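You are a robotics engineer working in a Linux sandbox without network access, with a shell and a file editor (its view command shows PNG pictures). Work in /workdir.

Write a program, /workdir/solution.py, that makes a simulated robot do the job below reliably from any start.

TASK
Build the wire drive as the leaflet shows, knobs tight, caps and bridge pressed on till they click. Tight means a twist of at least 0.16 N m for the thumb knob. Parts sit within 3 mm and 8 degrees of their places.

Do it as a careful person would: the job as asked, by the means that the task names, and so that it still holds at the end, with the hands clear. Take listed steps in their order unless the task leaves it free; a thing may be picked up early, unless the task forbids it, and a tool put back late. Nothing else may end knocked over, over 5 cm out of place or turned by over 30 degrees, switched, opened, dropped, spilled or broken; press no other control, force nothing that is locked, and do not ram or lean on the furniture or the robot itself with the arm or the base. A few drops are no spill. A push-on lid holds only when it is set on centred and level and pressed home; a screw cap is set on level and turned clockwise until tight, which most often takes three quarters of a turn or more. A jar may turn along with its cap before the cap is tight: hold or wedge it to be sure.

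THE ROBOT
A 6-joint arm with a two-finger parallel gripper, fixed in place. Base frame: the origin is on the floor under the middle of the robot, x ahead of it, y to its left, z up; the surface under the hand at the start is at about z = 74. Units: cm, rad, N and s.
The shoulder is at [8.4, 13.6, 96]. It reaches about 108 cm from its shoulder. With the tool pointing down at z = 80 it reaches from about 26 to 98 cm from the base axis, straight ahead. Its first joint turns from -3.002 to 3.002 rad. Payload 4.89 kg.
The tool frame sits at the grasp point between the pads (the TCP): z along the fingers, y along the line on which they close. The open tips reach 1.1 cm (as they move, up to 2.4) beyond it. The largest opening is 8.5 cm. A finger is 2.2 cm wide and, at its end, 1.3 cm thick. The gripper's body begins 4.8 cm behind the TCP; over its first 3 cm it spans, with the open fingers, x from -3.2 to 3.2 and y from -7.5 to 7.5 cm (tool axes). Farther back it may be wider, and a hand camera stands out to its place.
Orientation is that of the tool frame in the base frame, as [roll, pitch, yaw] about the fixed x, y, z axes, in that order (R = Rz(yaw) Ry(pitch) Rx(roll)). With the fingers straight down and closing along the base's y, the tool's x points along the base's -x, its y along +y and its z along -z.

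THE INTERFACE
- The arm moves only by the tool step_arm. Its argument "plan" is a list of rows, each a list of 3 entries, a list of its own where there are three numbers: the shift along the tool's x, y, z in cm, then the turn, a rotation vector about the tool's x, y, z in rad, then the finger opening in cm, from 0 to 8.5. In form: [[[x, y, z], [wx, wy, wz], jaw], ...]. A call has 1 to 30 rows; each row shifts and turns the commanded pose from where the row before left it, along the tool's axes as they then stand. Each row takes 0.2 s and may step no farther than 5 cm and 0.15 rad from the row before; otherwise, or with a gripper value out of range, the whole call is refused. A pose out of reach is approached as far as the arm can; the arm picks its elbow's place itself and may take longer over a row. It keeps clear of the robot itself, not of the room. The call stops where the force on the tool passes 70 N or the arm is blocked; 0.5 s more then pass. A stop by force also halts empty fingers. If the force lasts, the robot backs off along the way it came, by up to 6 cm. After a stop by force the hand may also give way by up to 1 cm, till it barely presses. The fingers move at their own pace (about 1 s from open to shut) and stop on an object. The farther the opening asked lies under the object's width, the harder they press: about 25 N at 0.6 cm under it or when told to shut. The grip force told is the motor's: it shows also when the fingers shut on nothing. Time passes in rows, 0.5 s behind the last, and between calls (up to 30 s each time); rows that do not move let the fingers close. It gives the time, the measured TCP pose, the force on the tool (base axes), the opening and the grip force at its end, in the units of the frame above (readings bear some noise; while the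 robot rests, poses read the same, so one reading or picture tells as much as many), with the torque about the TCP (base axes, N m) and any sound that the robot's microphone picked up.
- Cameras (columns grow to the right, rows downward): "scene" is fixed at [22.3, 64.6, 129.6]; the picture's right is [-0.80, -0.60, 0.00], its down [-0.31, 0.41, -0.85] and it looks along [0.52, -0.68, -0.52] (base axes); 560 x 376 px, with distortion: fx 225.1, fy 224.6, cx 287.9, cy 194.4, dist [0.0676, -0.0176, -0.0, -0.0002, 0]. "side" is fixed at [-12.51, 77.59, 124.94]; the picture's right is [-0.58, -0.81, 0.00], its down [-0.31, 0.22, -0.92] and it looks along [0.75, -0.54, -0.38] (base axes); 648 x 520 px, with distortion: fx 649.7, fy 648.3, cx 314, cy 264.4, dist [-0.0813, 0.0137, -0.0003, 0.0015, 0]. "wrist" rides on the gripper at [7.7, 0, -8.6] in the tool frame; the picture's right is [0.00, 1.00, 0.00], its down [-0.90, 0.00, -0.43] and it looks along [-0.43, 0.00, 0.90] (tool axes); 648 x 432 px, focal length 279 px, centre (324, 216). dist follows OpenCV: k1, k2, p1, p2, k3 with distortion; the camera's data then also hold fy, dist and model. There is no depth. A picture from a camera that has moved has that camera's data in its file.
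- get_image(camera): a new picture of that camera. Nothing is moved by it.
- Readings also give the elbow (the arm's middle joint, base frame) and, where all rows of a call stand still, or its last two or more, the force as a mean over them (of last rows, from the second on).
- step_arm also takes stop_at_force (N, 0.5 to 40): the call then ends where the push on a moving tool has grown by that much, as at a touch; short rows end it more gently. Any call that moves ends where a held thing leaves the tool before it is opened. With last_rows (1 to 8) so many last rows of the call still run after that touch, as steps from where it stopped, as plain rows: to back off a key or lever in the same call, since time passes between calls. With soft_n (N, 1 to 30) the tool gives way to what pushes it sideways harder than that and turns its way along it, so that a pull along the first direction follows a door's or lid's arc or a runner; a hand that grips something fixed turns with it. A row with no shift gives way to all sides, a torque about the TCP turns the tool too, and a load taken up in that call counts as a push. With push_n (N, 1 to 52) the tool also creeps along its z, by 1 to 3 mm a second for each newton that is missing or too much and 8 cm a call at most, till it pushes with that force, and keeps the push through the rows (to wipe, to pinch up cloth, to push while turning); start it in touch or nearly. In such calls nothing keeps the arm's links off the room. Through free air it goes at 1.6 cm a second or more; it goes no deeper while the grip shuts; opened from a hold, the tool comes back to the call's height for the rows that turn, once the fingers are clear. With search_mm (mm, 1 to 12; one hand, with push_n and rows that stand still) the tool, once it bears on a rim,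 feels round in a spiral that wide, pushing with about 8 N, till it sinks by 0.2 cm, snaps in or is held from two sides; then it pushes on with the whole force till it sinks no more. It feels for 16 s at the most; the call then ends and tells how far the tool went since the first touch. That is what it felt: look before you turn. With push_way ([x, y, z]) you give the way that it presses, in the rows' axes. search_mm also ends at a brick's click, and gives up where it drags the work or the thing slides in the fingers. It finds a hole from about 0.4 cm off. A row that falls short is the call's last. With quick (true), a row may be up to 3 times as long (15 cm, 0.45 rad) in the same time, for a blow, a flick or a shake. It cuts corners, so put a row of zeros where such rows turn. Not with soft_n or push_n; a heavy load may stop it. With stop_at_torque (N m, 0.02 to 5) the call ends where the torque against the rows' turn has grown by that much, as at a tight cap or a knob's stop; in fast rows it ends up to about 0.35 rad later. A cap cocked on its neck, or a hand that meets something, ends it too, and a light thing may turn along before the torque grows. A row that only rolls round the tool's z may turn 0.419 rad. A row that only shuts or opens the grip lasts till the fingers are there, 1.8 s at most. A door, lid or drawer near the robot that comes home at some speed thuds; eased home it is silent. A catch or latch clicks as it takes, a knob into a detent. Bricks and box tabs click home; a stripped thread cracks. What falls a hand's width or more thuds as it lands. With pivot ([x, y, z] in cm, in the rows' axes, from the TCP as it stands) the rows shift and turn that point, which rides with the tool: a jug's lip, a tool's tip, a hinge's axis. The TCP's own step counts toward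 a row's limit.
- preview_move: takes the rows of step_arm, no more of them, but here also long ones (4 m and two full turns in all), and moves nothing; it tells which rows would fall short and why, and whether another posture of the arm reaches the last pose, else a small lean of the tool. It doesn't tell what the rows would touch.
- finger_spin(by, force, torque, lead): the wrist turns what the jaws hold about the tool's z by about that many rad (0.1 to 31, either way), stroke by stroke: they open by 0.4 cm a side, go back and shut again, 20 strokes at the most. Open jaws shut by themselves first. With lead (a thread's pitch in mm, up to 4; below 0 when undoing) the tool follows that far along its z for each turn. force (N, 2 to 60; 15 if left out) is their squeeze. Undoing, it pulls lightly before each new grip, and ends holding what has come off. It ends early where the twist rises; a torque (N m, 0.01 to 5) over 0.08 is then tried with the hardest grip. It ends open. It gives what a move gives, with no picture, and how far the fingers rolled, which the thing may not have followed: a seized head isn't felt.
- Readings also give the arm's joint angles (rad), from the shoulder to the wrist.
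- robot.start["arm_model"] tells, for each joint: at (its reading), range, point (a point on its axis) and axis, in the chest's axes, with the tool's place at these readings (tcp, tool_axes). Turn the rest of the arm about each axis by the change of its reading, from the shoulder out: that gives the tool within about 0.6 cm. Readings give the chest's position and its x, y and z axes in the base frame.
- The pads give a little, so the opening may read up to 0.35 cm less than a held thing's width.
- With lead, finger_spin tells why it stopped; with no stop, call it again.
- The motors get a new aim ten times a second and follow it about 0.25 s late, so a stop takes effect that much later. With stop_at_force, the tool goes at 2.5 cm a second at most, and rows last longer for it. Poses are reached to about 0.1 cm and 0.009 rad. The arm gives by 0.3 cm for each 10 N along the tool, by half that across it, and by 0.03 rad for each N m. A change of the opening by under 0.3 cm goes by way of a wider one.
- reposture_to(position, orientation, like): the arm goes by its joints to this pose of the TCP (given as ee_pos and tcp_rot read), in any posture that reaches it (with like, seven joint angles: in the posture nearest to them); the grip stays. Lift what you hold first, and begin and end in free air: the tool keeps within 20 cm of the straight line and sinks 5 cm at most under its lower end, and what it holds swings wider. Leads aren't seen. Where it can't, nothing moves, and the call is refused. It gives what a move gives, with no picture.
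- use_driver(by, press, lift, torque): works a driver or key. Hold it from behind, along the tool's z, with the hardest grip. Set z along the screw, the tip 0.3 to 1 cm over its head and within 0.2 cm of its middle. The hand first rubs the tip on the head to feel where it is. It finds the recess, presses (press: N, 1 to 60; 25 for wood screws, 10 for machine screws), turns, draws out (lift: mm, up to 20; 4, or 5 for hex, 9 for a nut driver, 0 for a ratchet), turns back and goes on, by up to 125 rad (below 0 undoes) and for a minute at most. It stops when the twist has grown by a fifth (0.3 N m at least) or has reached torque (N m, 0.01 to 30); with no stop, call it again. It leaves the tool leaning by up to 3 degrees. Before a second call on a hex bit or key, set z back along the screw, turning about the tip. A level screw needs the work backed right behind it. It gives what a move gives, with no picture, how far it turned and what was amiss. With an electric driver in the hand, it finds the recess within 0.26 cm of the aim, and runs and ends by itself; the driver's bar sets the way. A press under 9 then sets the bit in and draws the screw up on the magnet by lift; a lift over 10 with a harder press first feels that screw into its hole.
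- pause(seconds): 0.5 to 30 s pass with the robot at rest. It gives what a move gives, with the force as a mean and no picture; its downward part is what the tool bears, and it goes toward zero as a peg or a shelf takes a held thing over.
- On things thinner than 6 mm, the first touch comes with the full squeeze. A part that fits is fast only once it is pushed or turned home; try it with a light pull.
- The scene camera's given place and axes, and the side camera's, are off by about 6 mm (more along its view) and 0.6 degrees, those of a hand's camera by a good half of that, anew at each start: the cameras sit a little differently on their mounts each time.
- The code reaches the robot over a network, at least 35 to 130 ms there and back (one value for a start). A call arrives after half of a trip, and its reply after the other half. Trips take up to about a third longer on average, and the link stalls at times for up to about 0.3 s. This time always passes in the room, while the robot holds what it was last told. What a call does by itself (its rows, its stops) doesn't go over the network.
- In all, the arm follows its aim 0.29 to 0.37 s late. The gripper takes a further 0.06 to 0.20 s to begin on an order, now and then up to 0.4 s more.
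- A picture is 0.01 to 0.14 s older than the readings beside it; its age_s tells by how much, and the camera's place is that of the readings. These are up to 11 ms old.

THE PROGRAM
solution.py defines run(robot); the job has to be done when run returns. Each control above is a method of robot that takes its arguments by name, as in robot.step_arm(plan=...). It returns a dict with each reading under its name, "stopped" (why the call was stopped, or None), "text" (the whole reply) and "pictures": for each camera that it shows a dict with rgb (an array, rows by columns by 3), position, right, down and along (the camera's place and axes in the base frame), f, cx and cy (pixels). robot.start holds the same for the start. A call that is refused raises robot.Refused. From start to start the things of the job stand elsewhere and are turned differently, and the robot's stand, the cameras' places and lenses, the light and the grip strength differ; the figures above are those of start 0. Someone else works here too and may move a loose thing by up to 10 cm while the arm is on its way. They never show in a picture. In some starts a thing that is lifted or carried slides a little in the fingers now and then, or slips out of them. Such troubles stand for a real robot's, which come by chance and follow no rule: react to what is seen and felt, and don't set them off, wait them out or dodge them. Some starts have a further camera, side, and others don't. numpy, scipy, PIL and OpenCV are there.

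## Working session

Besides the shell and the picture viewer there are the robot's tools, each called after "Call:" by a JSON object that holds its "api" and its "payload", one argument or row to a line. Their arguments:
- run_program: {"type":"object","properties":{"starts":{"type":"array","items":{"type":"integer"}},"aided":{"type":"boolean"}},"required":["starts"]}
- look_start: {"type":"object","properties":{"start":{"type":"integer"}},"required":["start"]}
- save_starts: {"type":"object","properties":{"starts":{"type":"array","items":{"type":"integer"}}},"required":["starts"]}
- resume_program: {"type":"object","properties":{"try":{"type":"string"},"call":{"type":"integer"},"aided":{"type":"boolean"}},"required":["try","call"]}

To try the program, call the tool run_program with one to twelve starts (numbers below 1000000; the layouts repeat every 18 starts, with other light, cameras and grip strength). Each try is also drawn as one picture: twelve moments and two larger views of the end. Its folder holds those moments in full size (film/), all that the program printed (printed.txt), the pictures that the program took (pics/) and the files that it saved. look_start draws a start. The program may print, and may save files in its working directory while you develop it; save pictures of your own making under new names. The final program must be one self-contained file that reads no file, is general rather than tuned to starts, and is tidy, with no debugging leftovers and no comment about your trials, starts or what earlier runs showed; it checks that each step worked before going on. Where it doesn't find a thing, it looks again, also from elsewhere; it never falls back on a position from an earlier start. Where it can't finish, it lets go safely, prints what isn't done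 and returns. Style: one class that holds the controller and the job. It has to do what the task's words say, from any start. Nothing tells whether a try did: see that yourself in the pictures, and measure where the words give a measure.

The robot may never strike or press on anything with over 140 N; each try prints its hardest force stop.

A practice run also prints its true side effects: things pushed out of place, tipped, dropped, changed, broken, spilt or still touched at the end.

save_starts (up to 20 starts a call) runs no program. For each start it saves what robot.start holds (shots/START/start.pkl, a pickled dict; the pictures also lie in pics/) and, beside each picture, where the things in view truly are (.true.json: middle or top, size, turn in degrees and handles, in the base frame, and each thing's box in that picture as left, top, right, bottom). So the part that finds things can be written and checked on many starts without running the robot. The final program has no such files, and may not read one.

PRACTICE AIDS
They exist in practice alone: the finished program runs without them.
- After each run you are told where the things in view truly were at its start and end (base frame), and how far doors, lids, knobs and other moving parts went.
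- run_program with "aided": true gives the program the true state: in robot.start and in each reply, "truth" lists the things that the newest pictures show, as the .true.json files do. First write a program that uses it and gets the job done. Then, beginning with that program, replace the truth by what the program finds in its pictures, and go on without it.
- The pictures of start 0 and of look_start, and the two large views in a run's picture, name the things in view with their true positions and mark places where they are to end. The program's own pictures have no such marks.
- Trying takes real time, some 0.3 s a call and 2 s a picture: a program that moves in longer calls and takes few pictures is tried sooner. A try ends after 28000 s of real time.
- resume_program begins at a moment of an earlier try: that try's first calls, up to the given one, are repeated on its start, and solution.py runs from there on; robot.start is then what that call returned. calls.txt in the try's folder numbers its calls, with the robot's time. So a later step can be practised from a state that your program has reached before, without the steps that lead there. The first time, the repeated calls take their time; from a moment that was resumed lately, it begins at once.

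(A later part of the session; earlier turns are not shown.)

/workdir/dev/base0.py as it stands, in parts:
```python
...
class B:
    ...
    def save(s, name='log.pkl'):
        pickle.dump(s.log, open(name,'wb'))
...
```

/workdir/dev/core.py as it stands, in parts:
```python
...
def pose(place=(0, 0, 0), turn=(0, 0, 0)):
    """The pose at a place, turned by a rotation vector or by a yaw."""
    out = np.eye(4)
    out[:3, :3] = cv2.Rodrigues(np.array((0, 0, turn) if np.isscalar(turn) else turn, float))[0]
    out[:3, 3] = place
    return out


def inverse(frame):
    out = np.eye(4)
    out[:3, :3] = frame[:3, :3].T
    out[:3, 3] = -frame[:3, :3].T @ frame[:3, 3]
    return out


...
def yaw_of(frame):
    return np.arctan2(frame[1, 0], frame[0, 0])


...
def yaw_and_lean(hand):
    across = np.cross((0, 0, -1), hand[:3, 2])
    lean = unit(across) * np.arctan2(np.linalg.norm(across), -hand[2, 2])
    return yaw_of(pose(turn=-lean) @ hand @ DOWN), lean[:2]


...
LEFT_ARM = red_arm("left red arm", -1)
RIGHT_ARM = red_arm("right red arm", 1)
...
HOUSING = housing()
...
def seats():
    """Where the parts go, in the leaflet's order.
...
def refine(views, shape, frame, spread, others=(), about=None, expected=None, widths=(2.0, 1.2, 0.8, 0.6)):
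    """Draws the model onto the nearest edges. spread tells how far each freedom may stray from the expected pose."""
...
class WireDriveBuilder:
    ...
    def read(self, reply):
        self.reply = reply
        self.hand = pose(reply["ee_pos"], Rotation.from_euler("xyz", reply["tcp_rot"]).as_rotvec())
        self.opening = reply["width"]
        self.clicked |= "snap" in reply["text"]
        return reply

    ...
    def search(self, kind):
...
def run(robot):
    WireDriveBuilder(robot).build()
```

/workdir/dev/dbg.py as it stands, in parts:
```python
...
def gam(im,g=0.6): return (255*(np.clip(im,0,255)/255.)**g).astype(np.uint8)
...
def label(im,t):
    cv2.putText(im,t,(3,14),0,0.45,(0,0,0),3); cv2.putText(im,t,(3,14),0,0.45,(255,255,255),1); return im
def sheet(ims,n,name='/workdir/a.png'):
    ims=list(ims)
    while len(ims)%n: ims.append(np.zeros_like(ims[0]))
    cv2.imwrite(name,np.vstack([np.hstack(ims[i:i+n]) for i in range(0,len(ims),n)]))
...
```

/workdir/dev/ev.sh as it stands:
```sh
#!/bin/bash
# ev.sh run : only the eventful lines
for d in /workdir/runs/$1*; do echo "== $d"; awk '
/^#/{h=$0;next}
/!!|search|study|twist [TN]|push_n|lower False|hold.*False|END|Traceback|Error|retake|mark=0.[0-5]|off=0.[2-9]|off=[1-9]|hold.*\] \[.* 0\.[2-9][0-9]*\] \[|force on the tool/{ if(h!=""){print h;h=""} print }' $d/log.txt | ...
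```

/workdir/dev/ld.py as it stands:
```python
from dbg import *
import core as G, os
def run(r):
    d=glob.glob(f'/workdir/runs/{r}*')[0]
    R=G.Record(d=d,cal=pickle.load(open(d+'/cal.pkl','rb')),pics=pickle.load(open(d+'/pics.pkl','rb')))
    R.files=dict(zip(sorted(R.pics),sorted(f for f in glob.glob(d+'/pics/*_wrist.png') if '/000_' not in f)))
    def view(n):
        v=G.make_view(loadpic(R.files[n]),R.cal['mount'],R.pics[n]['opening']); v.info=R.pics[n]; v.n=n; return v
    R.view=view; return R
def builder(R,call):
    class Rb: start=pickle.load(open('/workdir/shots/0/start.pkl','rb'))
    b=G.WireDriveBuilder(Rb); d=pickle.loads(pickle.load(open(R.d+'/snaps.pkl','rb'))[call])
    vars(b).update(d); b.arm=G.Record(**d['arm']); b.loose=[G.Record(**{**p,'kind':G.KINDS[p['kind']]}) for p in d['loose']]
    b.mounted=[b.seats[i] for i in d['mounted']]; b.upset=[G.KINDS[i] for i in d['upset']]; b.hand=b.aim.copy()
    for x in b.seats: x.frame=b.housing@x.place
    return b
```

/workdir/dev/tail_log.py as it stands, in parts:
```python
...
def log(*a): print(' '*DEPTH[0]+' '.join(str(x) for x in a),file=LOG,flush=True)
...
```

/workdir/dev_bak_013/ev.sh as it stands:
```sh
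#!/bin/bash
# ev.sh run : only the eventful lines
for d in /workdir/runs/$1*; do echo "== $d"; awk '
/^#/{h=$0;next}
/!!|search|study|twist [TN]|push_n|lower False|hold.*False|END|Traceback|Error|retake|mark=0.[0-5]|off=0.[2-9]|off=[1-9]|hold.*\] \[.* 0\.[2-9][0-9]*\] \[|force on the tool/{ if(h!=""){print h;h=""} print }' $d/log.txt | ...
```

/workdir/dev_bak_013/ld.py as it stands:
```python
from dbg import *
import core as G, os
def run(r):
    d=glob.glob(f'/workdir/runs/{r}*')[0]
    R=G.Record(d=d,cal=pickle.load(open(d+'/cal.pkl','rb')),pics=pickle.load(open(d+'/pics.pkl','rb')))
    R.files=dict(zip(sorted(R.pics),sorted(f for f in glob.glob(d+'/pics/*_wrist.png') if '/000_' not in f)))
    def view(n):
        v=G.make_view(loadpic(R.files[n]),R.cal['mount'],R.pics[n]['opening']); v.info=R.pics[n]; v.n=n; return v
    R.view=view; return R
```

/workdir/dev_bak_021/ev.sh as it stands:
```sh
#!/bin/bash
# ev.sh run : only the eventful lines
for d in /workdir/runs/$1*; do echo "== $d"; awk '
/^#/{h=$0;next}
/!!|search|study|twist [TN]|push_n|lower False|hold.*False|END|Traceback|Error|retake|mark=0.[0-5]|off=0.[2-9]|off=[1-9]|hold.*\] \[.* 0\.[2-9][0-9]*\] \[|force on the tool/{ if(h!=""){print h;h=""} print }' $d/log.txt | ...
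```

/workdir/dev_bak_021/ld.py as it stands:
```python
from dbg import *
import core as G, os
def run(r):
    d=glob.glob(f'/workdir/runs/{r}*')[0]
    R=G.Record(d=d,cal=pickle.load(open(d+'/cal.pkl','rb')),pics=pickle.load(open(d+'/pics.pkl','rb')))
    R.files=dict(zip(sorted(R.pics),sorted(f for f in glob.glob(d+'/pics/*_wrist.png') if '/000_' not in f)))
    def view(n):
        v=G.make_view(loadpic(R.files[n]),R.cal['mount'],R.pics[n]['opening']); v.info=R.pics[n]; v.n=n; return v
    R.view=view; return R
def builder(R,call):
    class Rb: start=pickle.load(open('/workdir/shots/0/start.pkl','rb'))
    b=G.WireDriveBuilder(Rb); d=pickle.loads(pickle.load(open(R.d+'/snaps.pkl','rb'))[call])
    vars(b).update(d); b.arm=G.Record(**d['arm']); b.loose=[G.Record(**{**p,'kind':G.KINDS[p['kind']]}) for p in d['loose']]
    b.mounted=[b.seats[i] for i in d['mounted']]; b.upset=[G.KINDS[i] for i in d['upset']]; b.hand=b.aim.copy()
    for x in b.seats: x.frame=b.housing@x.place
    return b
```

```bash
cd /workdir/dev; cat > y3.py <<'EOF'
from ld import *
from core import *
from ld import run
import re,os
S=seats()
rows=[]
for d in sorted(glob.glob('/workdir/runs/02[0124]_*')+glob.glob('/workdir/runs/019_*')):
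    R=run(os.path.basename(d)); L=open(d+'/log.txt').read().split('\n')
    H=R.cal['housing']
    for i,l in enumerate(L):
        m=re.match(r'\s*hold (\d+) True',l)
        if not m: continue
        n=int(m[1]); held=R.pics[n]['held']
        if 'red arm' not in held[0]: continue
        nxt=L[i+1]; mm=re.search(r"\} \[([^\]]*)\]",nxt)
        out=[float(x) for x in mm[1].split()] if mm else [0,0,0]
        kind=LEFT_ARM if 'left' in held[0] else RIGHT_ARM; side=-1 if kind is LEFT_ARM else 1
        v=R.view(n); sup=v.hand@held[1]
        about=sup@pose((side*3.2,-.72,0))
        fit=refine([v],kind,sup,(0.1,0.1,0,0,0,0.03),about=about,widths=(2,1.2,.8,.6,.6))
        dd=inverse(sup)@fit
        others=[(s.kind,H@s.place) for s in S[:7]]+[(kind,fit)]+([(LEFT_ARM,H@S[7].place)] if side>0 else [])
        Hf=refine([v],HOUSING,H,(0.2,0.2,0,0,0,0.02),others,about=H@pose((side*4.5,2,0)),widths=(2,1.2,.8,.6,.6))
        dh=inverse(H@pose((side*1.3,2.73,0)))@Hf@pose((side*1.3,2.73,0))
        # back = positive
        rows.append((side,*dd[:2,3],side*yaw_of(dd),*dh[:2,3],side*yaw_of(dh),*out))
        print(os.path.basename(d),side,'arm',dd[:2,3],f'{side*yaw_of(dd)*1000:5.1f}','housing',dh[:2,3],f'{side*yaw_of(dh)*1000:5.1f}',f'rel {side*(yaw_of(dd)-yaw_of(dh))*1000:5.1f}',dd[:2,3]-dh[:2,3],'out',out,'*' if out[2]>.2 else '')
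np.save('/tmp/y3.npy',rows)
EOF
python3 y3.py
```

```text
019_start55 -1 arm [-0.002  0.087]  -2.0 housing [ 0.023 -0.016]   0.0 rel  -2.1 [-0.026  0.103] out [0.08, -0.05, 0.01] 
019_start55 1 arm [-0.038 -0.035]   2.4 housing [-0.03 -0.04]  -1.0 rel   3.4 [-0.008  0.004] out [0.07, 0.09, 2.79] *
019_start56 -1 arm [-0.007  0.037]   3.0 housing [-0.003 -0.023]  -0.8 rel   3.8 [-0.004  0.059] out [-0.0, -0.05, 0.01] 
019_start56 1 arm [-0.012 -0.039]   2.3 housing [-0.017 -0.019]  -0.8 rel   3.2 [ 0.005 -0.019] out [0, 0, 0] 
019_start57 -1 arm [ 0.028 -0.024]  -2.8 housing [ 0.012 -0.033]  -1.1 rel  -1.8 [0.016 0.009] out [0.05, 0.03, 0.39] *
019_start57 1 arm [0.009 0.035]  -2.3 housing [-0.004 -0.029]  -0.0 rel  -2.2 [0.013 0.064] out [0.0, 0.02, -0.01] 
019_start58 -1 arm [0.031 0.006]   1.7 housing [ 0.011 -0.001]  -2.3 rel   4.0 [0.019 0.007] out [0.02, 0.07, 0.03] 
019_start58 1 arm [0.018 0.059]  -0.3 housing [ 0.017 -0.032]  -1.1 rel   0.7 [0.    0.091] out [-0.05, -0.01, 0.0] 
019_start59 -1 arm [-0.002 -0.054]   4.3 housing [ 0.003 -0.037]  -0.2 rel   4.4 [-0.005 -0.017] out [-0.01, -0.05, 0.51] *
019_start59 1 arm [-0.005 -0.004]  -0.2 housing [-0.01   0.001]   1.2 rel  -1.4 [ 0.005 -0.005] out [-0.0, 0.1, 0.01] 
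019_start60 -1 arm [ 0.018 -0.042]   1.1 housing [ 0.014 -0.004]  -0.0 rel   1.1 [ 0.004 -0.038] out [0.01, 0.02, 0.32] *
019_start60 1 arm [-0.017 -0.024]   1.5 housing [-0.005 -0.038]  -0.4 rel   1.8 [-0.012  0.014] out [-0.02, 0.08, 2.74] *
019_start61 -1 arm [ 0.02  -0.074]   0.4 housing [ 0.01  -0.049]  -0.7 rel   1.1 [ 0.01  -0.025] out [0.04, -0.06, -0.01] 
019_start61 1 arm [0.003 0.045]  -1.3 housing [-0.004 -0.046]  -0.3 rel  -0.9 [0.007 0.091] out [0.03, -0.04, 2.78] *
019_start62 -1 arm [ 0.02  -0.036]  -0.1 housing [-0.047 -0.   ]  -0.8 rel   0.7 [ 0.067 -0.035] out [0, 0, 0] 
019_start62 1 arm [-0.024 -0.017]  -4.4 housing [-0.003 -0.019]  -0.4 rel  -4.1 [-0.021  0.002] out [-0.01, 0.05, 0.01] 
019_start64 -1 arm [0.009 0.031]  -1.1 housing [-0.004 -0.019]  -0.5 rel  -0.6 [0.012 0.049] out [0.01, 0.02, 2.85] *
019_start64 1 arm [-0.006 -0.022]   4.6 housing [-0.003 -0.005]  -0.9 rel   5.5 [-0.003 -0.018] out [0.01, 0.02, 0.0] 
019_start65 -1 arm [0.025 0.015]  -6.0 housing [ 0.007 -0.037]  -0.3 rel  -5.7 [0.017 0.052] out [-0.06, -0.01, -0.02] 
019_start65 1 arm [0.001 0.01 ]  -0.3 housing [ 0.011 -0.021]  -0.2 rel  -0.1 [-0.01   0.032] out [-0.02, -0.08, -0.03] 
020_start69 -1 arm [ 0.006 -0.038]   5.7 housing [ 0.018 -0.02 ]  -0.7 rel   6.5 [-0.012 -0.018] out [0, 0, 0] 
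020_start69 1 arm [-0.012  0.043]  -1.9 housing [-0.004 -0.019]  -0.8 rel  -1.1 [-0.008  0.062] out [-0.01, 0.02, -0.02] 
020_start70 -1 arm [-0.001  0.026]  -0.2 housing [-0.038 -0.048]   0.4 rel  -0.7 [0.036 0.073] out [-0.02, 0.07, -0.03] 
020_start70 1 arm [-0.014 -0.083]   4.4 housing [ 0.015 -0.022]  -1.4 rel   5.9 [-0.029 -0.061] out [-0.05, 0.06, 0.47] *
021_start80 -1 arm [ 0.03  -0.041]   3.0 housing [-0.007  0.005]  -1.1 rel   4.1 [ 0.037 -0.046] out [0.0, 0.07, -0.03] 
021_start80 1 arm [0.015 0.04 ]   1.3 housing [-0.014 -0.022]  -1.1 rel   2.4 [0.029 0.062] out [-0.02, -0.07, -0.0] 
021_start81 -1 arm [0.011 0.05 ]   0.6 housing [ 0.015 -0.005]  -0.9 rel   1.5 [-0.004  0.056] out [0, 0, 0] 
021_start81 1 arm [-0.016  0.024]   2.1 housing [-0.    -0.015]  -0.6 rel   2.8 [-0.016  0.039] out [-0.01, -0.05, 0.45] *
021_start82 -1 arm [0.02  0.029]  -2.5 housing [ 0.001 -0.031]   0.2 rel  -2.7 [0.019 0.06 ] out [-0.11, 0.1, -0.04] 
021_start82 1 arm [-0.006 -0.052]   2.5 housing [-0.012 -0.02 ]  -1.2 rel   3.8 [ 0.007 -0.032] out [-0.09, -0.14, 0.48] *
021_start83 -1 arm [ 0.028 -0.009]  -1.2 housing [ 0.002 -0.017]  -0.8 rel  -0.4 [0.025 0.009] out [-0.02, 0.03, -0.0] 
021_start83 1 arm [-0.015 -0.024]   2.8 housing [-0.011 -0.016]  -0.7 rel   3.5 [-0.003 -0.008] out [0.02, 0.06, -0.05] 
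021_start84 -1 arm [0.031 0.   ]  -5.7 housing [ 0.019 -0.008]  -1.9 rel  -3.8 [0.012 0.008] out [0, 0, 0] 
021_start84 1 arm [-0.003 -0.039]   1.9 housing [-0.005 -0.027]  -0.2 rel   2.1 [ 0.001 -0.012] out [0.01, 0.04, -0.0] 
021_start85 -1 arm [ 0.029 -0.003]   0.4 housing [-0.006 -0.001]  -1.0 rel   1.4 [ 0.035 -0.003] out [-0.02, 0.05, 2.85] *
021_start85 1 arm [0.   0.02]  -1.1 housing [-0.011 -0.007]  -0.5 rel  -0.6 [0.011 0.026] out [0.02, -0.03, 0.0] 
021_start86 -1 arm [ 0.016 -0.042]   1.0 housing [ 0.015 -0.028]  -1.9 rel   2.9 [ 0.001 -0.014] out [0.01, 0.03, 0.02] 
021_start86 1 arm [-0.008 -0.017]   4.8 housing [-0.004 -0.012]  -0.0 rel   4.8 [-0.004 -0.005] out [-0.04, 0.04, -0.02] 
021_start87 -1 arm [ 0.03 -0.06]   1.1 housing [-0.004 -0.045]  -1.7 rel   2.8 [ 0.035 -0.015] out [0.02, 0.02, 0.0] 
021_start87 1 arm [0.004 0.007]   0.2 housing [ 0.013 -0.042]  -0.4 rel   0.6 [-0.009  0.05 ] out [0, 0, 0] 
022_start91 -1 arm [0.01  0.057]  -3.1 housing [ 0.007 -0.004]   0.2 rel  -3.4 [0.003 0.061] out [0.07, -0.12, 2.93] *
022_start91 1 arm [-0.024 -0.035]   0.3 housing [ 0.002 -0.021]   1.5 rel  -1.2 [-0.026 -0.014] out [-0.04, 0.06, -0.02] 
024_start120 -1 arm [0.023 0.023]  -3.9 housing [ 0.006 -0.023]  -0.1 rel  -3.8 [0.017 0.046] out [0.03, 0.02, -0.01] 
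024_start120 1 arm [0.007 0.005] -18.7 housing [-0.006 -0.02 ]  -0.8 rel -18.0 [0.013 0.026] out [-0.01, 0.11, -0.03] 
024_start121 -1 arm [0.011 0.037]   0.2 housing [-0.    -0.044]  -0.7 rel   1.0 [0.011 0.081] out [-0.01, 0.03, 0.03] 
024_start121 1 arm [ 0.021 -0.008]   0.9 housing [-0.015 -0.024]  -1.2 rel   2.1 [0.036 0.016] out [-0.05, 0.03, 0.01] 
024_start122 -1 arm [-0.009 -0.045]   0.6 housing [-0.014 -0.02 ]  -0.6 rel   1.2 [ 0.005 -0.025] out [0.01, 0.02, -0.0] 
024_start122 1 arm [-0.033 -0.006]   1.9 housing [-0.004 -0.045]   0.2 rel   1.7 [-0.029  0.039] out [-0.0, -0.03, -0.01] 
024_start123 -1 arm [ 0.009 -0.054]   4.7 housing [ 0.    -0.027]  -0.8 rel   5.5 [ 0.009 -0.027] out [0.0, -0.02, 0.36] *
024_start123 1 arm [ 0.002 -0.017]   1.8 housing [-0.004 -0.042]  -0.2 rel   2.0 [0.007 0.025] out [0.01, 0.07, 0.01] 
024_start124 -1 arm [ 0.001 -0.03 ]   1.8 housing [-0.005 -0.034]  -0.4 rel   2.2 [0.006 0.005] out [0.01, 0.01, 0.02] 
024_start124 1 arm [-0.003 -0.048]   1.5 housing [ 0.002 -0.029]  -0.3 rel   1.8 [-0.005 -0.019] out [0.04, 0.08, -0.0] 
024_start125 -1 arm [ 0.    -0.037]   2.2 housing [-0.002 -0.037]  -0.2 rel   2.4 [ 0.003 -0.   ] out [0.02, -0.1, 0.41] *
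024_start125 -1 arm [0.011 0.08 ]  -2.9 housing [ 0.026 -0.022]  -0.0 rel  -2.8 [-0.015  0.102] out [-0.07, -0.0, -0.02] 
024_start125 1 arm [-0.006  0.05 ]   3.0 housing [-0.005 -0.017]  -1.0 rel   4.0 [-0.001  0.067] out [0.01, 0.03, -0.04] 
024_start126 -1 arm [ 0.032 -0.045]   8.1 housing [-0.005 -0.005]  -0.8 rel   8.9 [ 0.037 -0.04 ] out [0.04, -0.05, 2.85] *
024_start126 -1 arm [ 0.032 -0.064]   2.5 housing [ 0.014 -0.018]  -1.3 rel   3.8 [ 0.018 -0.046] out [0.02, 0.03, 0.03] 
024_start126 1 arm [-0.006 -0.033]   1.3 housing [ 0.004 -0.021]  -0.5 rel   1.8 [-0.01  -0.012] out [-0.02, 0.02, -0.0] 
024_start127 -1 arm [0.023 0.001]  -1.4 housing [ 0.013 -0.007]  -0.5 rel  -1.0 [0.01  0.009] out [-0.0, -0.05, -0.0] 
024_start127 1 arm [-0.009 -0.01 ]   5.7 housing [-0.01  -0.027]  -0.7 rel   6.5 [0.001 0.017] out [0.0, -0.03, -0.02] 
024_start128 -1 arm [-0.005  0.04 ]  -0.7 housing [-0.002 -0.011]  -1.4 rel   0.7 [-0.003  0.05 ] out [0, 0, 0] 
024_start128 1 arm [-0.014 -0.038]   6.4 housing [ 0.004 -0.039]  -2.4 rel   8.8 [-0.018  0.001] out [0.02, 0.04, 0.02] 
024_start129 -1 arm [ 0.002 -0.064]   2.1 housing [-0.017 -0.017]  -0.7 rel   2.8 [ 0.019 -0.047] out [0.04, 0.03, 0.35] *
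024_start129 1 arm [-0.002  0.067]  -2.3 housing [-0.015 -0.007]  -1.1 rel  -1.2 [0.013 0.074] out [-0.02, -0.14, 2.93] *
```

```bash
cd /workdir/dev; cat > y4.py <<'EOF'
import glob,re,collections
C=collections.defaultdict(collections.Counter)
for d in sorted(glob.glob('/workdir/runs/02[14]_*')+glob.glob('/workdir/runs/019_*')):
    T=open(d+'/log.txt').read().split('\n# ')[1:]
    for t in T:
        name=re.search(r'<([a-z ]+) ',t)[1]; c=C[name]; c['n']+=1
        for k,p in dict(search='search_mm',twist='twist [TF]',ease='ease_down',lowerF='lower False',holdF=r'hold \d+ False',notseat='did not go',noclick='not click',notdown='not down|not on its',notbetween='not between',notwhere='not where',slip='slipped',shift='set_down',pin='pin_down').items():
            if re.search(p,t): c[k]+=1
for k,c in C.items(): print(k,dict(c))
EOF
python3 y4.py; for r in 120 122 123 124 127 128 129; do bash ev.sh 024_start$r 190 | grep -v 'study' | grep -B1 -A3 '!!' ; done | head -150
```

```text
inlet guide {'n': 31, 'shift': 5, 'search': 1, 'slip': 2, 'notwhere': 1, 'pin': 1}
middle guide {'n': 29, 'shift': 4, 'search': 2, 'slip': 1}
outlet guide {'n': 28, 'search': 5}
drive roll {'n': 70, 'twist': 1, 'ease': 2, 'notbetween': 4, 'shift': 6, 'slip': 9, 'pin': 1}
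thumb knob {'n': 58, 'shift': 9, 'search': 2, 'notbetween': 2}
left red arm {'n': 31, 'shift': 11, 'twist': 6, 'ease': 5, 'search': 3, 'lowerF': 1, 'holdF': 2, 'notseat': 2, 'notdown': 1, 'pin': 1}
right red arm {'n': 30, 'search': 3, 'shift': 3, 'ease': 3, 'twist': 2, 'slip': 1, 'notbetween': 1}
green bridge {'n': 30, 'search': 4, 'shift': 8, 'slip': 1, 'notbetween': 1}
pressure roll {'n': 60, 'search': 6, 'shift': 3, 'slip': 4, 'ease': 1}
yellow cap {'n': 62, 'ease': 4, 'shift': 10, 'search': 2, 'slip': 1, 'noclick': 1}
tensioner {'n': 59, 'shift': 7, 'search': 7, 'twist': 1, 'ease': 1, 'slip': 5, 'pin': 2}
# 140 [<drive roll 4.5>] t 299.4 cpu 77
  !! 148 insert the drive roll slipped out of the fingers [73.74  8.35 85.5 ] t 316.1 the held thing left the tool
# 149 [<drive roll 4.5>] t 317.6 cpu 79
  search 149 [drive roll]
   search_housing 149 [drive roll]
# 147 [<drive roll 4.5>] t 306.2 cpu 73
  !! 155 insert the drive roll slipped out of the fingers [55.98  3.2  85.62] t 322.3 the held thing left the tool
# 156 [<drive roll 4.5>] t 323.8 cpu 74
  search 156 [drive roll]
   search_housing 156 [drive roll]
# 425 [<yellow cap 4.5>] t 1183.8 cpu 109
  !! 445 insert the yellow cap slipped out of the fingers [67.69 47.98 85.69] t 1230.2 the held thing left the tool
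# 446 [<yellow cap 4.5>] t 1231.8 cpu 121
  search 446 [yellow cap]
   search_housing 446 [yellow cap]
# 120 [<drive roll -4.5>] t 254.9 cpu 66
  !! 128 insert the drive roll slipped out of the fingers [58.46 34.5  85.79] t 271.4 the held thing left the tool
# 129 [<drive roll -4.5>] t 272.9 cpu 69
  search 129 [drive roll]
   search_housing 129 [drive roll]
# 169 [<drive roll 4.5>] t 393.6 cpu 106
  !! 186 insert the drive roll slipped out of the fingers [60.19  5.57 85.48] t 435.5 the held thing left the tool
# 187 [<drive roll 4.5>] t 437.1 cpu 111
  search 187 [drive roll]
   search_housing 187 [drive roll]
# 127 [<drive roll -4.5>] t 270.1 cpu 67
  !! 136 insert the drive roll slipped out of the fingers [62.4  44.12 85.5 ] t 285.4 the held thing left the tool
# 137 [<drive roll -4.5>] t 287.2 cpu 68
  search 137 [drive roll]
# 179 [<drive roll 4.5>] t 387.6 cpu 82
--
# 483 [<tensioner 8.6>] t 1351.3 cpu 141
  !! 493 insert the tensioner slipped out of the fingers [61.28 -5.54 85.93] t 1371.6 the held thing left the tool
# 494 [<tensioner 8.6>] t 1373.4 cpu 142
  search 494 [tensioner]
   search_housing 494 [tensioner]
# 292 [<green bridge 0.0>] t 930.0 cpu 114
   !! 298 grasp the green bridge was not between the fingers [47.84 52.83 76.52] t 944.0 None
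# 299 [<green bridge 0.0>] t 945.6 cpu 115
  search 299 [green bridge]
# 391 [<yellow cap -4.5>] t 1132.6 cpu 138
--
  . 411 {'push_n': 18} [0.06 0.1  0.25] F [-3.6, -0.6, 17.6] w 1.68  
  !! 411 press_home the yellow cap did not click [68.85 24.46 82.32] t 1164.3 None
# 466 [<tensioner -8.6>] t 1269.9 cpu 149
  !! 475 insert the tensioner slipped out of the fingers [55.49 -2.68 85.78] t 1286.6 the held thing left the tool
# 476 [<tensioner -8.6>] t 1288.1 cpu 151
  search 476 [tensioner]
   search_housing 476 [tensioner]
# 50 [<inlet guide -11.2>] t 122.4 cpu 70
  !! 69 insert the inlet guide slipped out of the fingers [73.34 19.71 86.52] t 169.6 the held thing left the tool
# 70 [<inlet guide -11.2>] t 171.3 cpu 85
  search 70 [inlet guide]
   search_housing 70 [inlet guide]
--
# 349 [<right red arm 1.3>] t 1087.5 cpu 165
   !! 357 set_down the right red arm slipped out of the fingers [ 92.94 -30.38  86.62] t 1116.9 the held thing left the tool
# 358 [<right red arm 1.3>] t 1118.7 cpu 181
  search 358 [right red arm]
   !! 380 grasp the right red arm was not between the fingers [ 93.45 -32.58  77.86] t 1202.4 None
# 381 [<right red arm 1.3>] t 1204.2 cpu 214
  search 381 [right red arm]
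   . 430 {'push_n': 8, 'search_mm': 3} [-0.01  0.05 -0.05] F [0.0, -0.3, 1.3] w 0.99 it sank and bears again, or is held from two sides
--
# 568 [<tensioner -8.6>] t 1625.0 cpu 283
  !! 576 insert the tensioner slipped out of the fingers [64.48 26.12 85.75] t 1642.1 the held thing left the tool
# 577 [<tensioner -8.6>] t 1643.8 cpu 284
# 613 [<tensioner 8.6>] t 1743.0 cpu 333
  search 622 [tensioner]
  !! 648 insert the tensioner slipped out of the fingers [63.23 26.91 85.65] t 1937.2 the held thing left the tool
# 649 [<tensioner 8.6>] t 1938.8 cpu 481
  search 649 [tensioner]
   search_housing 649 [tensioner]
  !! 674 insert the tensioner slipped out of the fingers [62.76 28.04 85.69] t 2038.5 the held thing left the tool
# 675 [<tensioner 8.6>] t 2040.0 cpu 551
  search 675 [tensioner]
   search_housing 675 [tensioner]
```

```bash
cd /workdir; sed -n '/^# 568/,$p' runs/024_start129/log.txt | cut -c1-220; echo; sed -n '/^# 292/,/^# 466/p' runs/024_start128/log.txt | cut -c1-220; sed -n '570,578p;642,650p;668,676p' runs/024_start129/calls.txt
```

```text
# 568 [<tensioner -8.6>] t 1625.0 cpu 283
  grasp t 1638.1 <tensioner [63.8 48.7 74.8] up1.0 m1.88> {opening=3.06 mark=2.36 width=1.66} lean 0.01  w 1.69 32.1 
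  . 576 step_arm {} [-3.98 12.57  4.26] F [-0.6, -0.6, -0.8] w 0.62 stopped in row 17: the held thing left the tool; the commanded pose is now the measured one ['heard: thud']
  !! 576 insert the tensioner slipped out of the fingers [64.48 26.12 85.75] t 1642.1 stopped in row 17: the held thing left the tool; the commanded pose is now the measured one
recover 576 [<tensioner -8.6>]
# 577 [<tensioner -8.6>] t 1643.8 cpu 284
  examine 577 [<tensioner [ 66.9 -36.5  74.8] up1.0 m1.68>]
   study [pic579] + [<tensioner [ 66.9 -36.4  74.8] up1.0 m1.93>] - []
  examined [('<tensioner [ 66.9 -36.4  74.8] up1.0 m1.93>', array([0., 0., 1.]), '')]
  grasp t 1706.3 <tensioner [ 66.9 -36.4  74.8] up1.0 m1.93> {opening=3.06 mark=2.33 width=1.66} lean 0.0  w 1.67 31.9 
  hold 596 True [0.73 0.72] [ 0. -0.  0.] [-0.   -0.    0.01] 
   . 602 step_arm {'stop_at_force': 8} [ 0.04  0.02 -0.02] F [0.5, 0.3, 0.0] w 1.67 touch 
  lower True [ 0.04  0.02 -0.02] [0.5, 0.3, 0.0]
 inspect <tensioner -8.6> 0.82 
# 613 [<tensioner 8.6>] t 1743.0 cpu 333
  examine 613 [<tensioner [ 94.  -14.6  74.8] up1.0 m1.38>]
  examined []
  search 622 [tensioner]
   study [pic630] + [<tensioner [68.9 34.2 74.8] up1.0 m1.85>] - []
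   examine 632 [<tensioner [68.9 34.2 74.8] up1.0 m1.85>]
    study [pic634] + [<tensioner [68.8 34.3 74.8] up1.0 m1.86>] - []
   examined [('<tensioner [68.8 34.3 74.8] up1.0 m1.86>', array([0., 0., 1.]), '')]
  grasp t 1934.6 <tensioner [68.8 34.2 74.8] up1.0 m1.86> {opening=3.06 mark=2.36 width=1.66} lean 0.01  w 1.67 32.0 
  . 648 step_arm {} [-5.32 30.57  4.27] F [0.6, -1.4, 0.2] w 0.6 stopped in row 10: the held thing left the tool; the commanded pose is now the measured one 
  !! 648 insert the tensioner slipped out of the fingers [63.23 26.91 85.65] t 1937.2 stopped in row 10: the held thing left the tool; the commanded pose is now the measured one
recover 648 [<tensioner 8.6>]
# 649 [<tensioner 8.6>] t 1938.8 cpu 481
  search 649 [tensioner]
   search_housing 649 [tensioner]
    inspect <inlet guide -11.2> 0.86 
    inspect <middle guide 0.0> 0.88 
    inspect <outlet guide 11.2> 0.88 
   study [pic651] + [<tensioner [68.5 34.2 74.8] up1.0 m1.67>] - []
   examine 657 [<tensioner [68.5 34.2 74.8] up1.0 m1.67>]
    study [pic660] + [<tensioner [68.5 34.3 74.8] up1.0 m1.86>] - []
   examined [('<tensioner [68.5 34.3 74.8] up1.0 m1.86>', array([0., 0., 1.]), '')]
  grasp t 2036.1 <tensioner [68.5 34.3 74.8] up1.0 m1.86> {opening=3.06 mark=2.36 width=1.66} lean 0.0  w 1.68 31.5 
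  . 674 step_arm {} [-5.67 31.68  4.32] F [0.2, -0.5, -0.1] w 0.62 stopped in row 9: the held thing left the tool; the commanded pose is now the measured one 
  !! 674 insert the tensioner slipped out of the fingers [62.76 28.04 85.69] t 2038.5 stopped in row 9: the held thing left the tool; the commanded pose is now the measured one
recover 674 [<tensioner 8.6>]
# 675 [<tensioner 8.6>] t 2040.0 cpu 551
  search 675 [tensioner]
   search_housing 675 [tensioner]
    inspect <inlet guide -11.2> 0.87 
    inspect <middle guide 0.0> 0.88 
    inspect <outlet guide 11.2> 0.9 
   study [pic677] + [<tensioner [63.3 34.5 74.9] up0.7 m1.61>] - []
   examine 683 [<tensioner [63.3 34.5 74.9] up0.7 m1.61>]
    study [pic686] + [<tensioner [66.7 34.5 74.8] up1.0 m1.88>] - []
   examined []
  examine 692 [<tensioner [66.7 34.5 74.8] up1.0 m1.88>]
   study [pic694] + [<tensioner [66.7 34.5 74.8] up1.0 m1.85>] - []
  examined [('<tensioner [66.7 34.5 74.8] up1.0 m1.85>', array([0., 0., 1.]), '')]
  grasp t 2177.7 <tensioner [66.7 34.5 74.8] up1.0 m1.85> {opening=3.06 mark=2.36 width=1.66} lean 0.0  w 1.67 31.8 
  hold 710 True [0.9 0.9] [-0. -0. -0.] [-0.  0. -0.] 
   . 714 step_arm {'stop_at_force': 8} [-0.    0.01  0.  ] F [0.7, 0.7, 0.6] w 1.67 touch 
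  lower True [-0.    0.01  0.  ] [0.7, 0.7, 0.6]
 inspect <tensioner 8.6> 0.84 
END 16 t 2213.2 cpu 629

# 292 [<green bridge 0.0>] t 930.0 cpu 114
   !! 298 grasp the green bridge was not between the fingers [47.84 52.83 76.52] t 944.0 None
recover 298 [<green bridge 0.0>]
# 299 [<green bridge 0.0>] t 945.6 cpu 115
  search 299 [green bridge]
   study [pic301] + [<green bridge [41.8 51.2 74.8] up1.0 m1.85>] - []
   examine 305 [<green bridge [41.8 51.2 74.8] up1.0 m1.85>]
    study [pic308] + [<green bridge [41.8 51.2 74.8] up1.0 m1.91>] - []
   examined [('<green bridge [41.8 51.2 74.8] up1.0 m1.91>', array([0., 0., 1.]), '')]
  grasp t 1002.7 <green bridge [41.8 51.2 74.8] up1.0 m1.91> {opening=5.60 mark=2.38 width=4.20} lean 0.0  w 4.19 29.5 
  hold 324 True [0.88 0.88] [-0.  0. -0.] [ 0. -0.  0.] 
   . 329 step_arm {'stop_at_force': 8} [-0.01 -0.    0.03] F [0.6, 0.7, 0.0] w 4.19 touch ['heard: snap']
  lower True [-0.01 -0.    0.03] [0.6, 0.7, 0.0]
# 340 [<pressure roll -4.5>] t 1035.7 cpu 127
  grasp t 1050.9 <pressure roll [76.4 32.9 74.6] up1.0 m2.16> {opening=5.36 mark=2.28 width=3.96} lean 0.0  w 3.85 33.0 
  hold 349 True [0.93 0.93] [-0.  0. -0.] [-0. -0.  0.] 
  lower True [-0.02  0.08  1.09] [-0.7, 0.3, -0.5]
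 inspect <pressure roll -4.5> 0.84 
# 364 [<pressure roll 4.5>] t 1083.4 cpu 134
  grasp t 1098.7 <pressure roll [58.9 -5.4 74.6] up1.0 m2.16> {opening=5.36 mark=2.33 width=3.96} lean 0.01  w 3.96 32.4 
  hold 374 True [0.91 0.91] [0. 0. 0.] [ 0. -0. -0.] 
  lower True [-0.04 -0.02  1.15] [0.3, -0.1, -0.3]
 inspect <pressure roll 4.5> 0.9 
# 391 [<yellow cap -4.5>] t 1132.6 cpu 138
  grasp t 1145.2 <yellow cap [76.9 47.4 74.8] up1.0 m1.97> {opening=3.28 mark=2.40 width=1.88} lean 0.0  w 1.88 33.3 
  hold 401 True [0.43 0.48] [ 0. -0.  0.] [-0.  0. -0.] 
   . 405 step_arm {'stop_at_force': 8} [-0.02  0.05  0.29] F [-0.7, -0.8, 1.2] w 1.68 touch 
    . 408 step_arm {'stop_at_force': 9} [0.06 0.1  0.27] F [-0.3, -0.8, 1.4] w 1.68 touch 
   ease_down None [0.06 0.1  0.27] [-0.3, -0.8, 1.4]
  lower True [0.06 0.1  0.27] [-0.3, -0.8, 1.4]
  . 409 step_arm {'push_n': 10} [0.06 0.1  0.26] F [-2.9, -0.4, 9.1] w 1.68  
  . 410 step_arm {'push_n': 14} [0.06 0.1  0.25] F [-1.7, -0.6, 12.5] w 1.68  
  . 411 step_arm {'push_n': 18} [0.06 0.1  0.25] F [-3.6, -0.6, 17.6] w 1.68  
  !! 411 press_home the yellow cap did not click [68.85 24.46 82.32] t 1164.3 None
recover 411 [<yellow cap -4.5>]
 set_down up [0. 0. 1.]
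# 416 [<yellow cap -4.5>] t 1176.1 cpu 143
  grasp t 1190.2 <yellow cap [80.2 26.  74.8] up1.0 m1.85> {opening=3.28 mark=2.40 width=1.88} lean 0.01  w 1.91 26.6 
  hold 426 True [0.97 0.98] [-0. -0. -0.] [-0.  0.  0.] 
   . 428 step_arm {'stop_at_force': 8} [ 0.07 -0.01 -0.01] F [-2.6, -1.3, 5.9] w 1.91  ['heard: snap']
  lower True [ 0.07 -0.01 -0.01] [-2.6, -1.3, 5.9]
# 440 [<yellow cap 4.5>] t 1222.0 cpu 148
  grasp t 1234.1 <yellow cap [ 63.2 -31.6  74.8] up1.0 m1.94> {opening=3.28 mark=2.33 width=1.88} lean 0.0  w 1.9 33.2 
  hold 449 True [0.94 0.94] [0. 0. 0.] [ 0.  0. -0.] 
   . 455 step_arm {'stop_at_force': 8} [-0.04 -0.02 -0.03] F [-2.8, 0.1, 6.7] w 1.9  ['heard: snap']
  lower True [-0.04 -0.02 -0.03] [-2.8, 0.1, 6.7]
# 466 [<tensioner -8.6>] t 1269.9 cpu 149
570 1631.2 s get_image
571 1632.8 s step_arm
572 1635.5 s step_arm
573 1636.8 s step_arm
574 1636.9 s get_image
575 1638.1 s step_arm
576 1642.1 s step_arm
577 1643.8 s step_arm
578 1649.2 s step_arm
642 1927.8 s get_image
643 1929.1 s step_arm
644 1932.0 s step_arm
645 1933.4 s step_arm
646 1933.5 s get_image
647 1934.6 s step_arm
648 1937.2 s step_arm
649 1938.8 s step_arm
650 1943.5 s step_arm
668 2029.3 s get_image
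669 2030.7 s step_arm
670 2033.6 s step_arm
671 2034.9 s step_arm
672 2035.0 s get_image
673 2036.1 s step_arm
674 2038.5 s step_arm
675 2040.0 s step_arm
676 2044.8 s step_arm
```

```bash
cd /workdir/dev; cat > y5.py <<'EOF'
from ld import *
import sys
R=run(sys.argv[1]); ns=[int(x) for x in sys.argv[2:]]
ns=[min(R.pics,key=lambda k:abs(k-n)) for n in ns]
for n in ns: print(n,R.pics[n]['hand'][:3,3],np.degrees(G.yaw_and_lean(R.pics[n]['hand'])[0]))
print(R.cal['housing'][:3,3],R.cal['leaflet'][:3,3],np.degrees(G.yaw_of(R.cal['leaflet'])))
sheet([label(gam(R.view(n).image,0.7)[:,:,::-1].copy(),str(n)) for n in ns],3)
EOF
python3 y5.py 024_start129 570 574 642 646 668 672 703 707 710
```

```text
570 [56.71 50.76 82.79] -16.592573707314195
574 [56.77 50.81 76.79] -16.993456350416984
642 [61.46 35.4  82.72] -9.602351728093167
646 [61.64 35.45 76.68] -9.48749702884932
668 [61.26 35.53 82.75] -9.60233474981655
672 [61.3  35.52 76.67] -9.48776016906701
702 [59.46 35.45 82.79] -7.5969081927566755
707 [59.43 35.53 76.76] -7.5969081927566755
710 [68.49 -3.72 84.97] -0.09125232892150535
[71.714  4.97  76.917] [94.457  0.122 74.   ] -87.36369304283127
```

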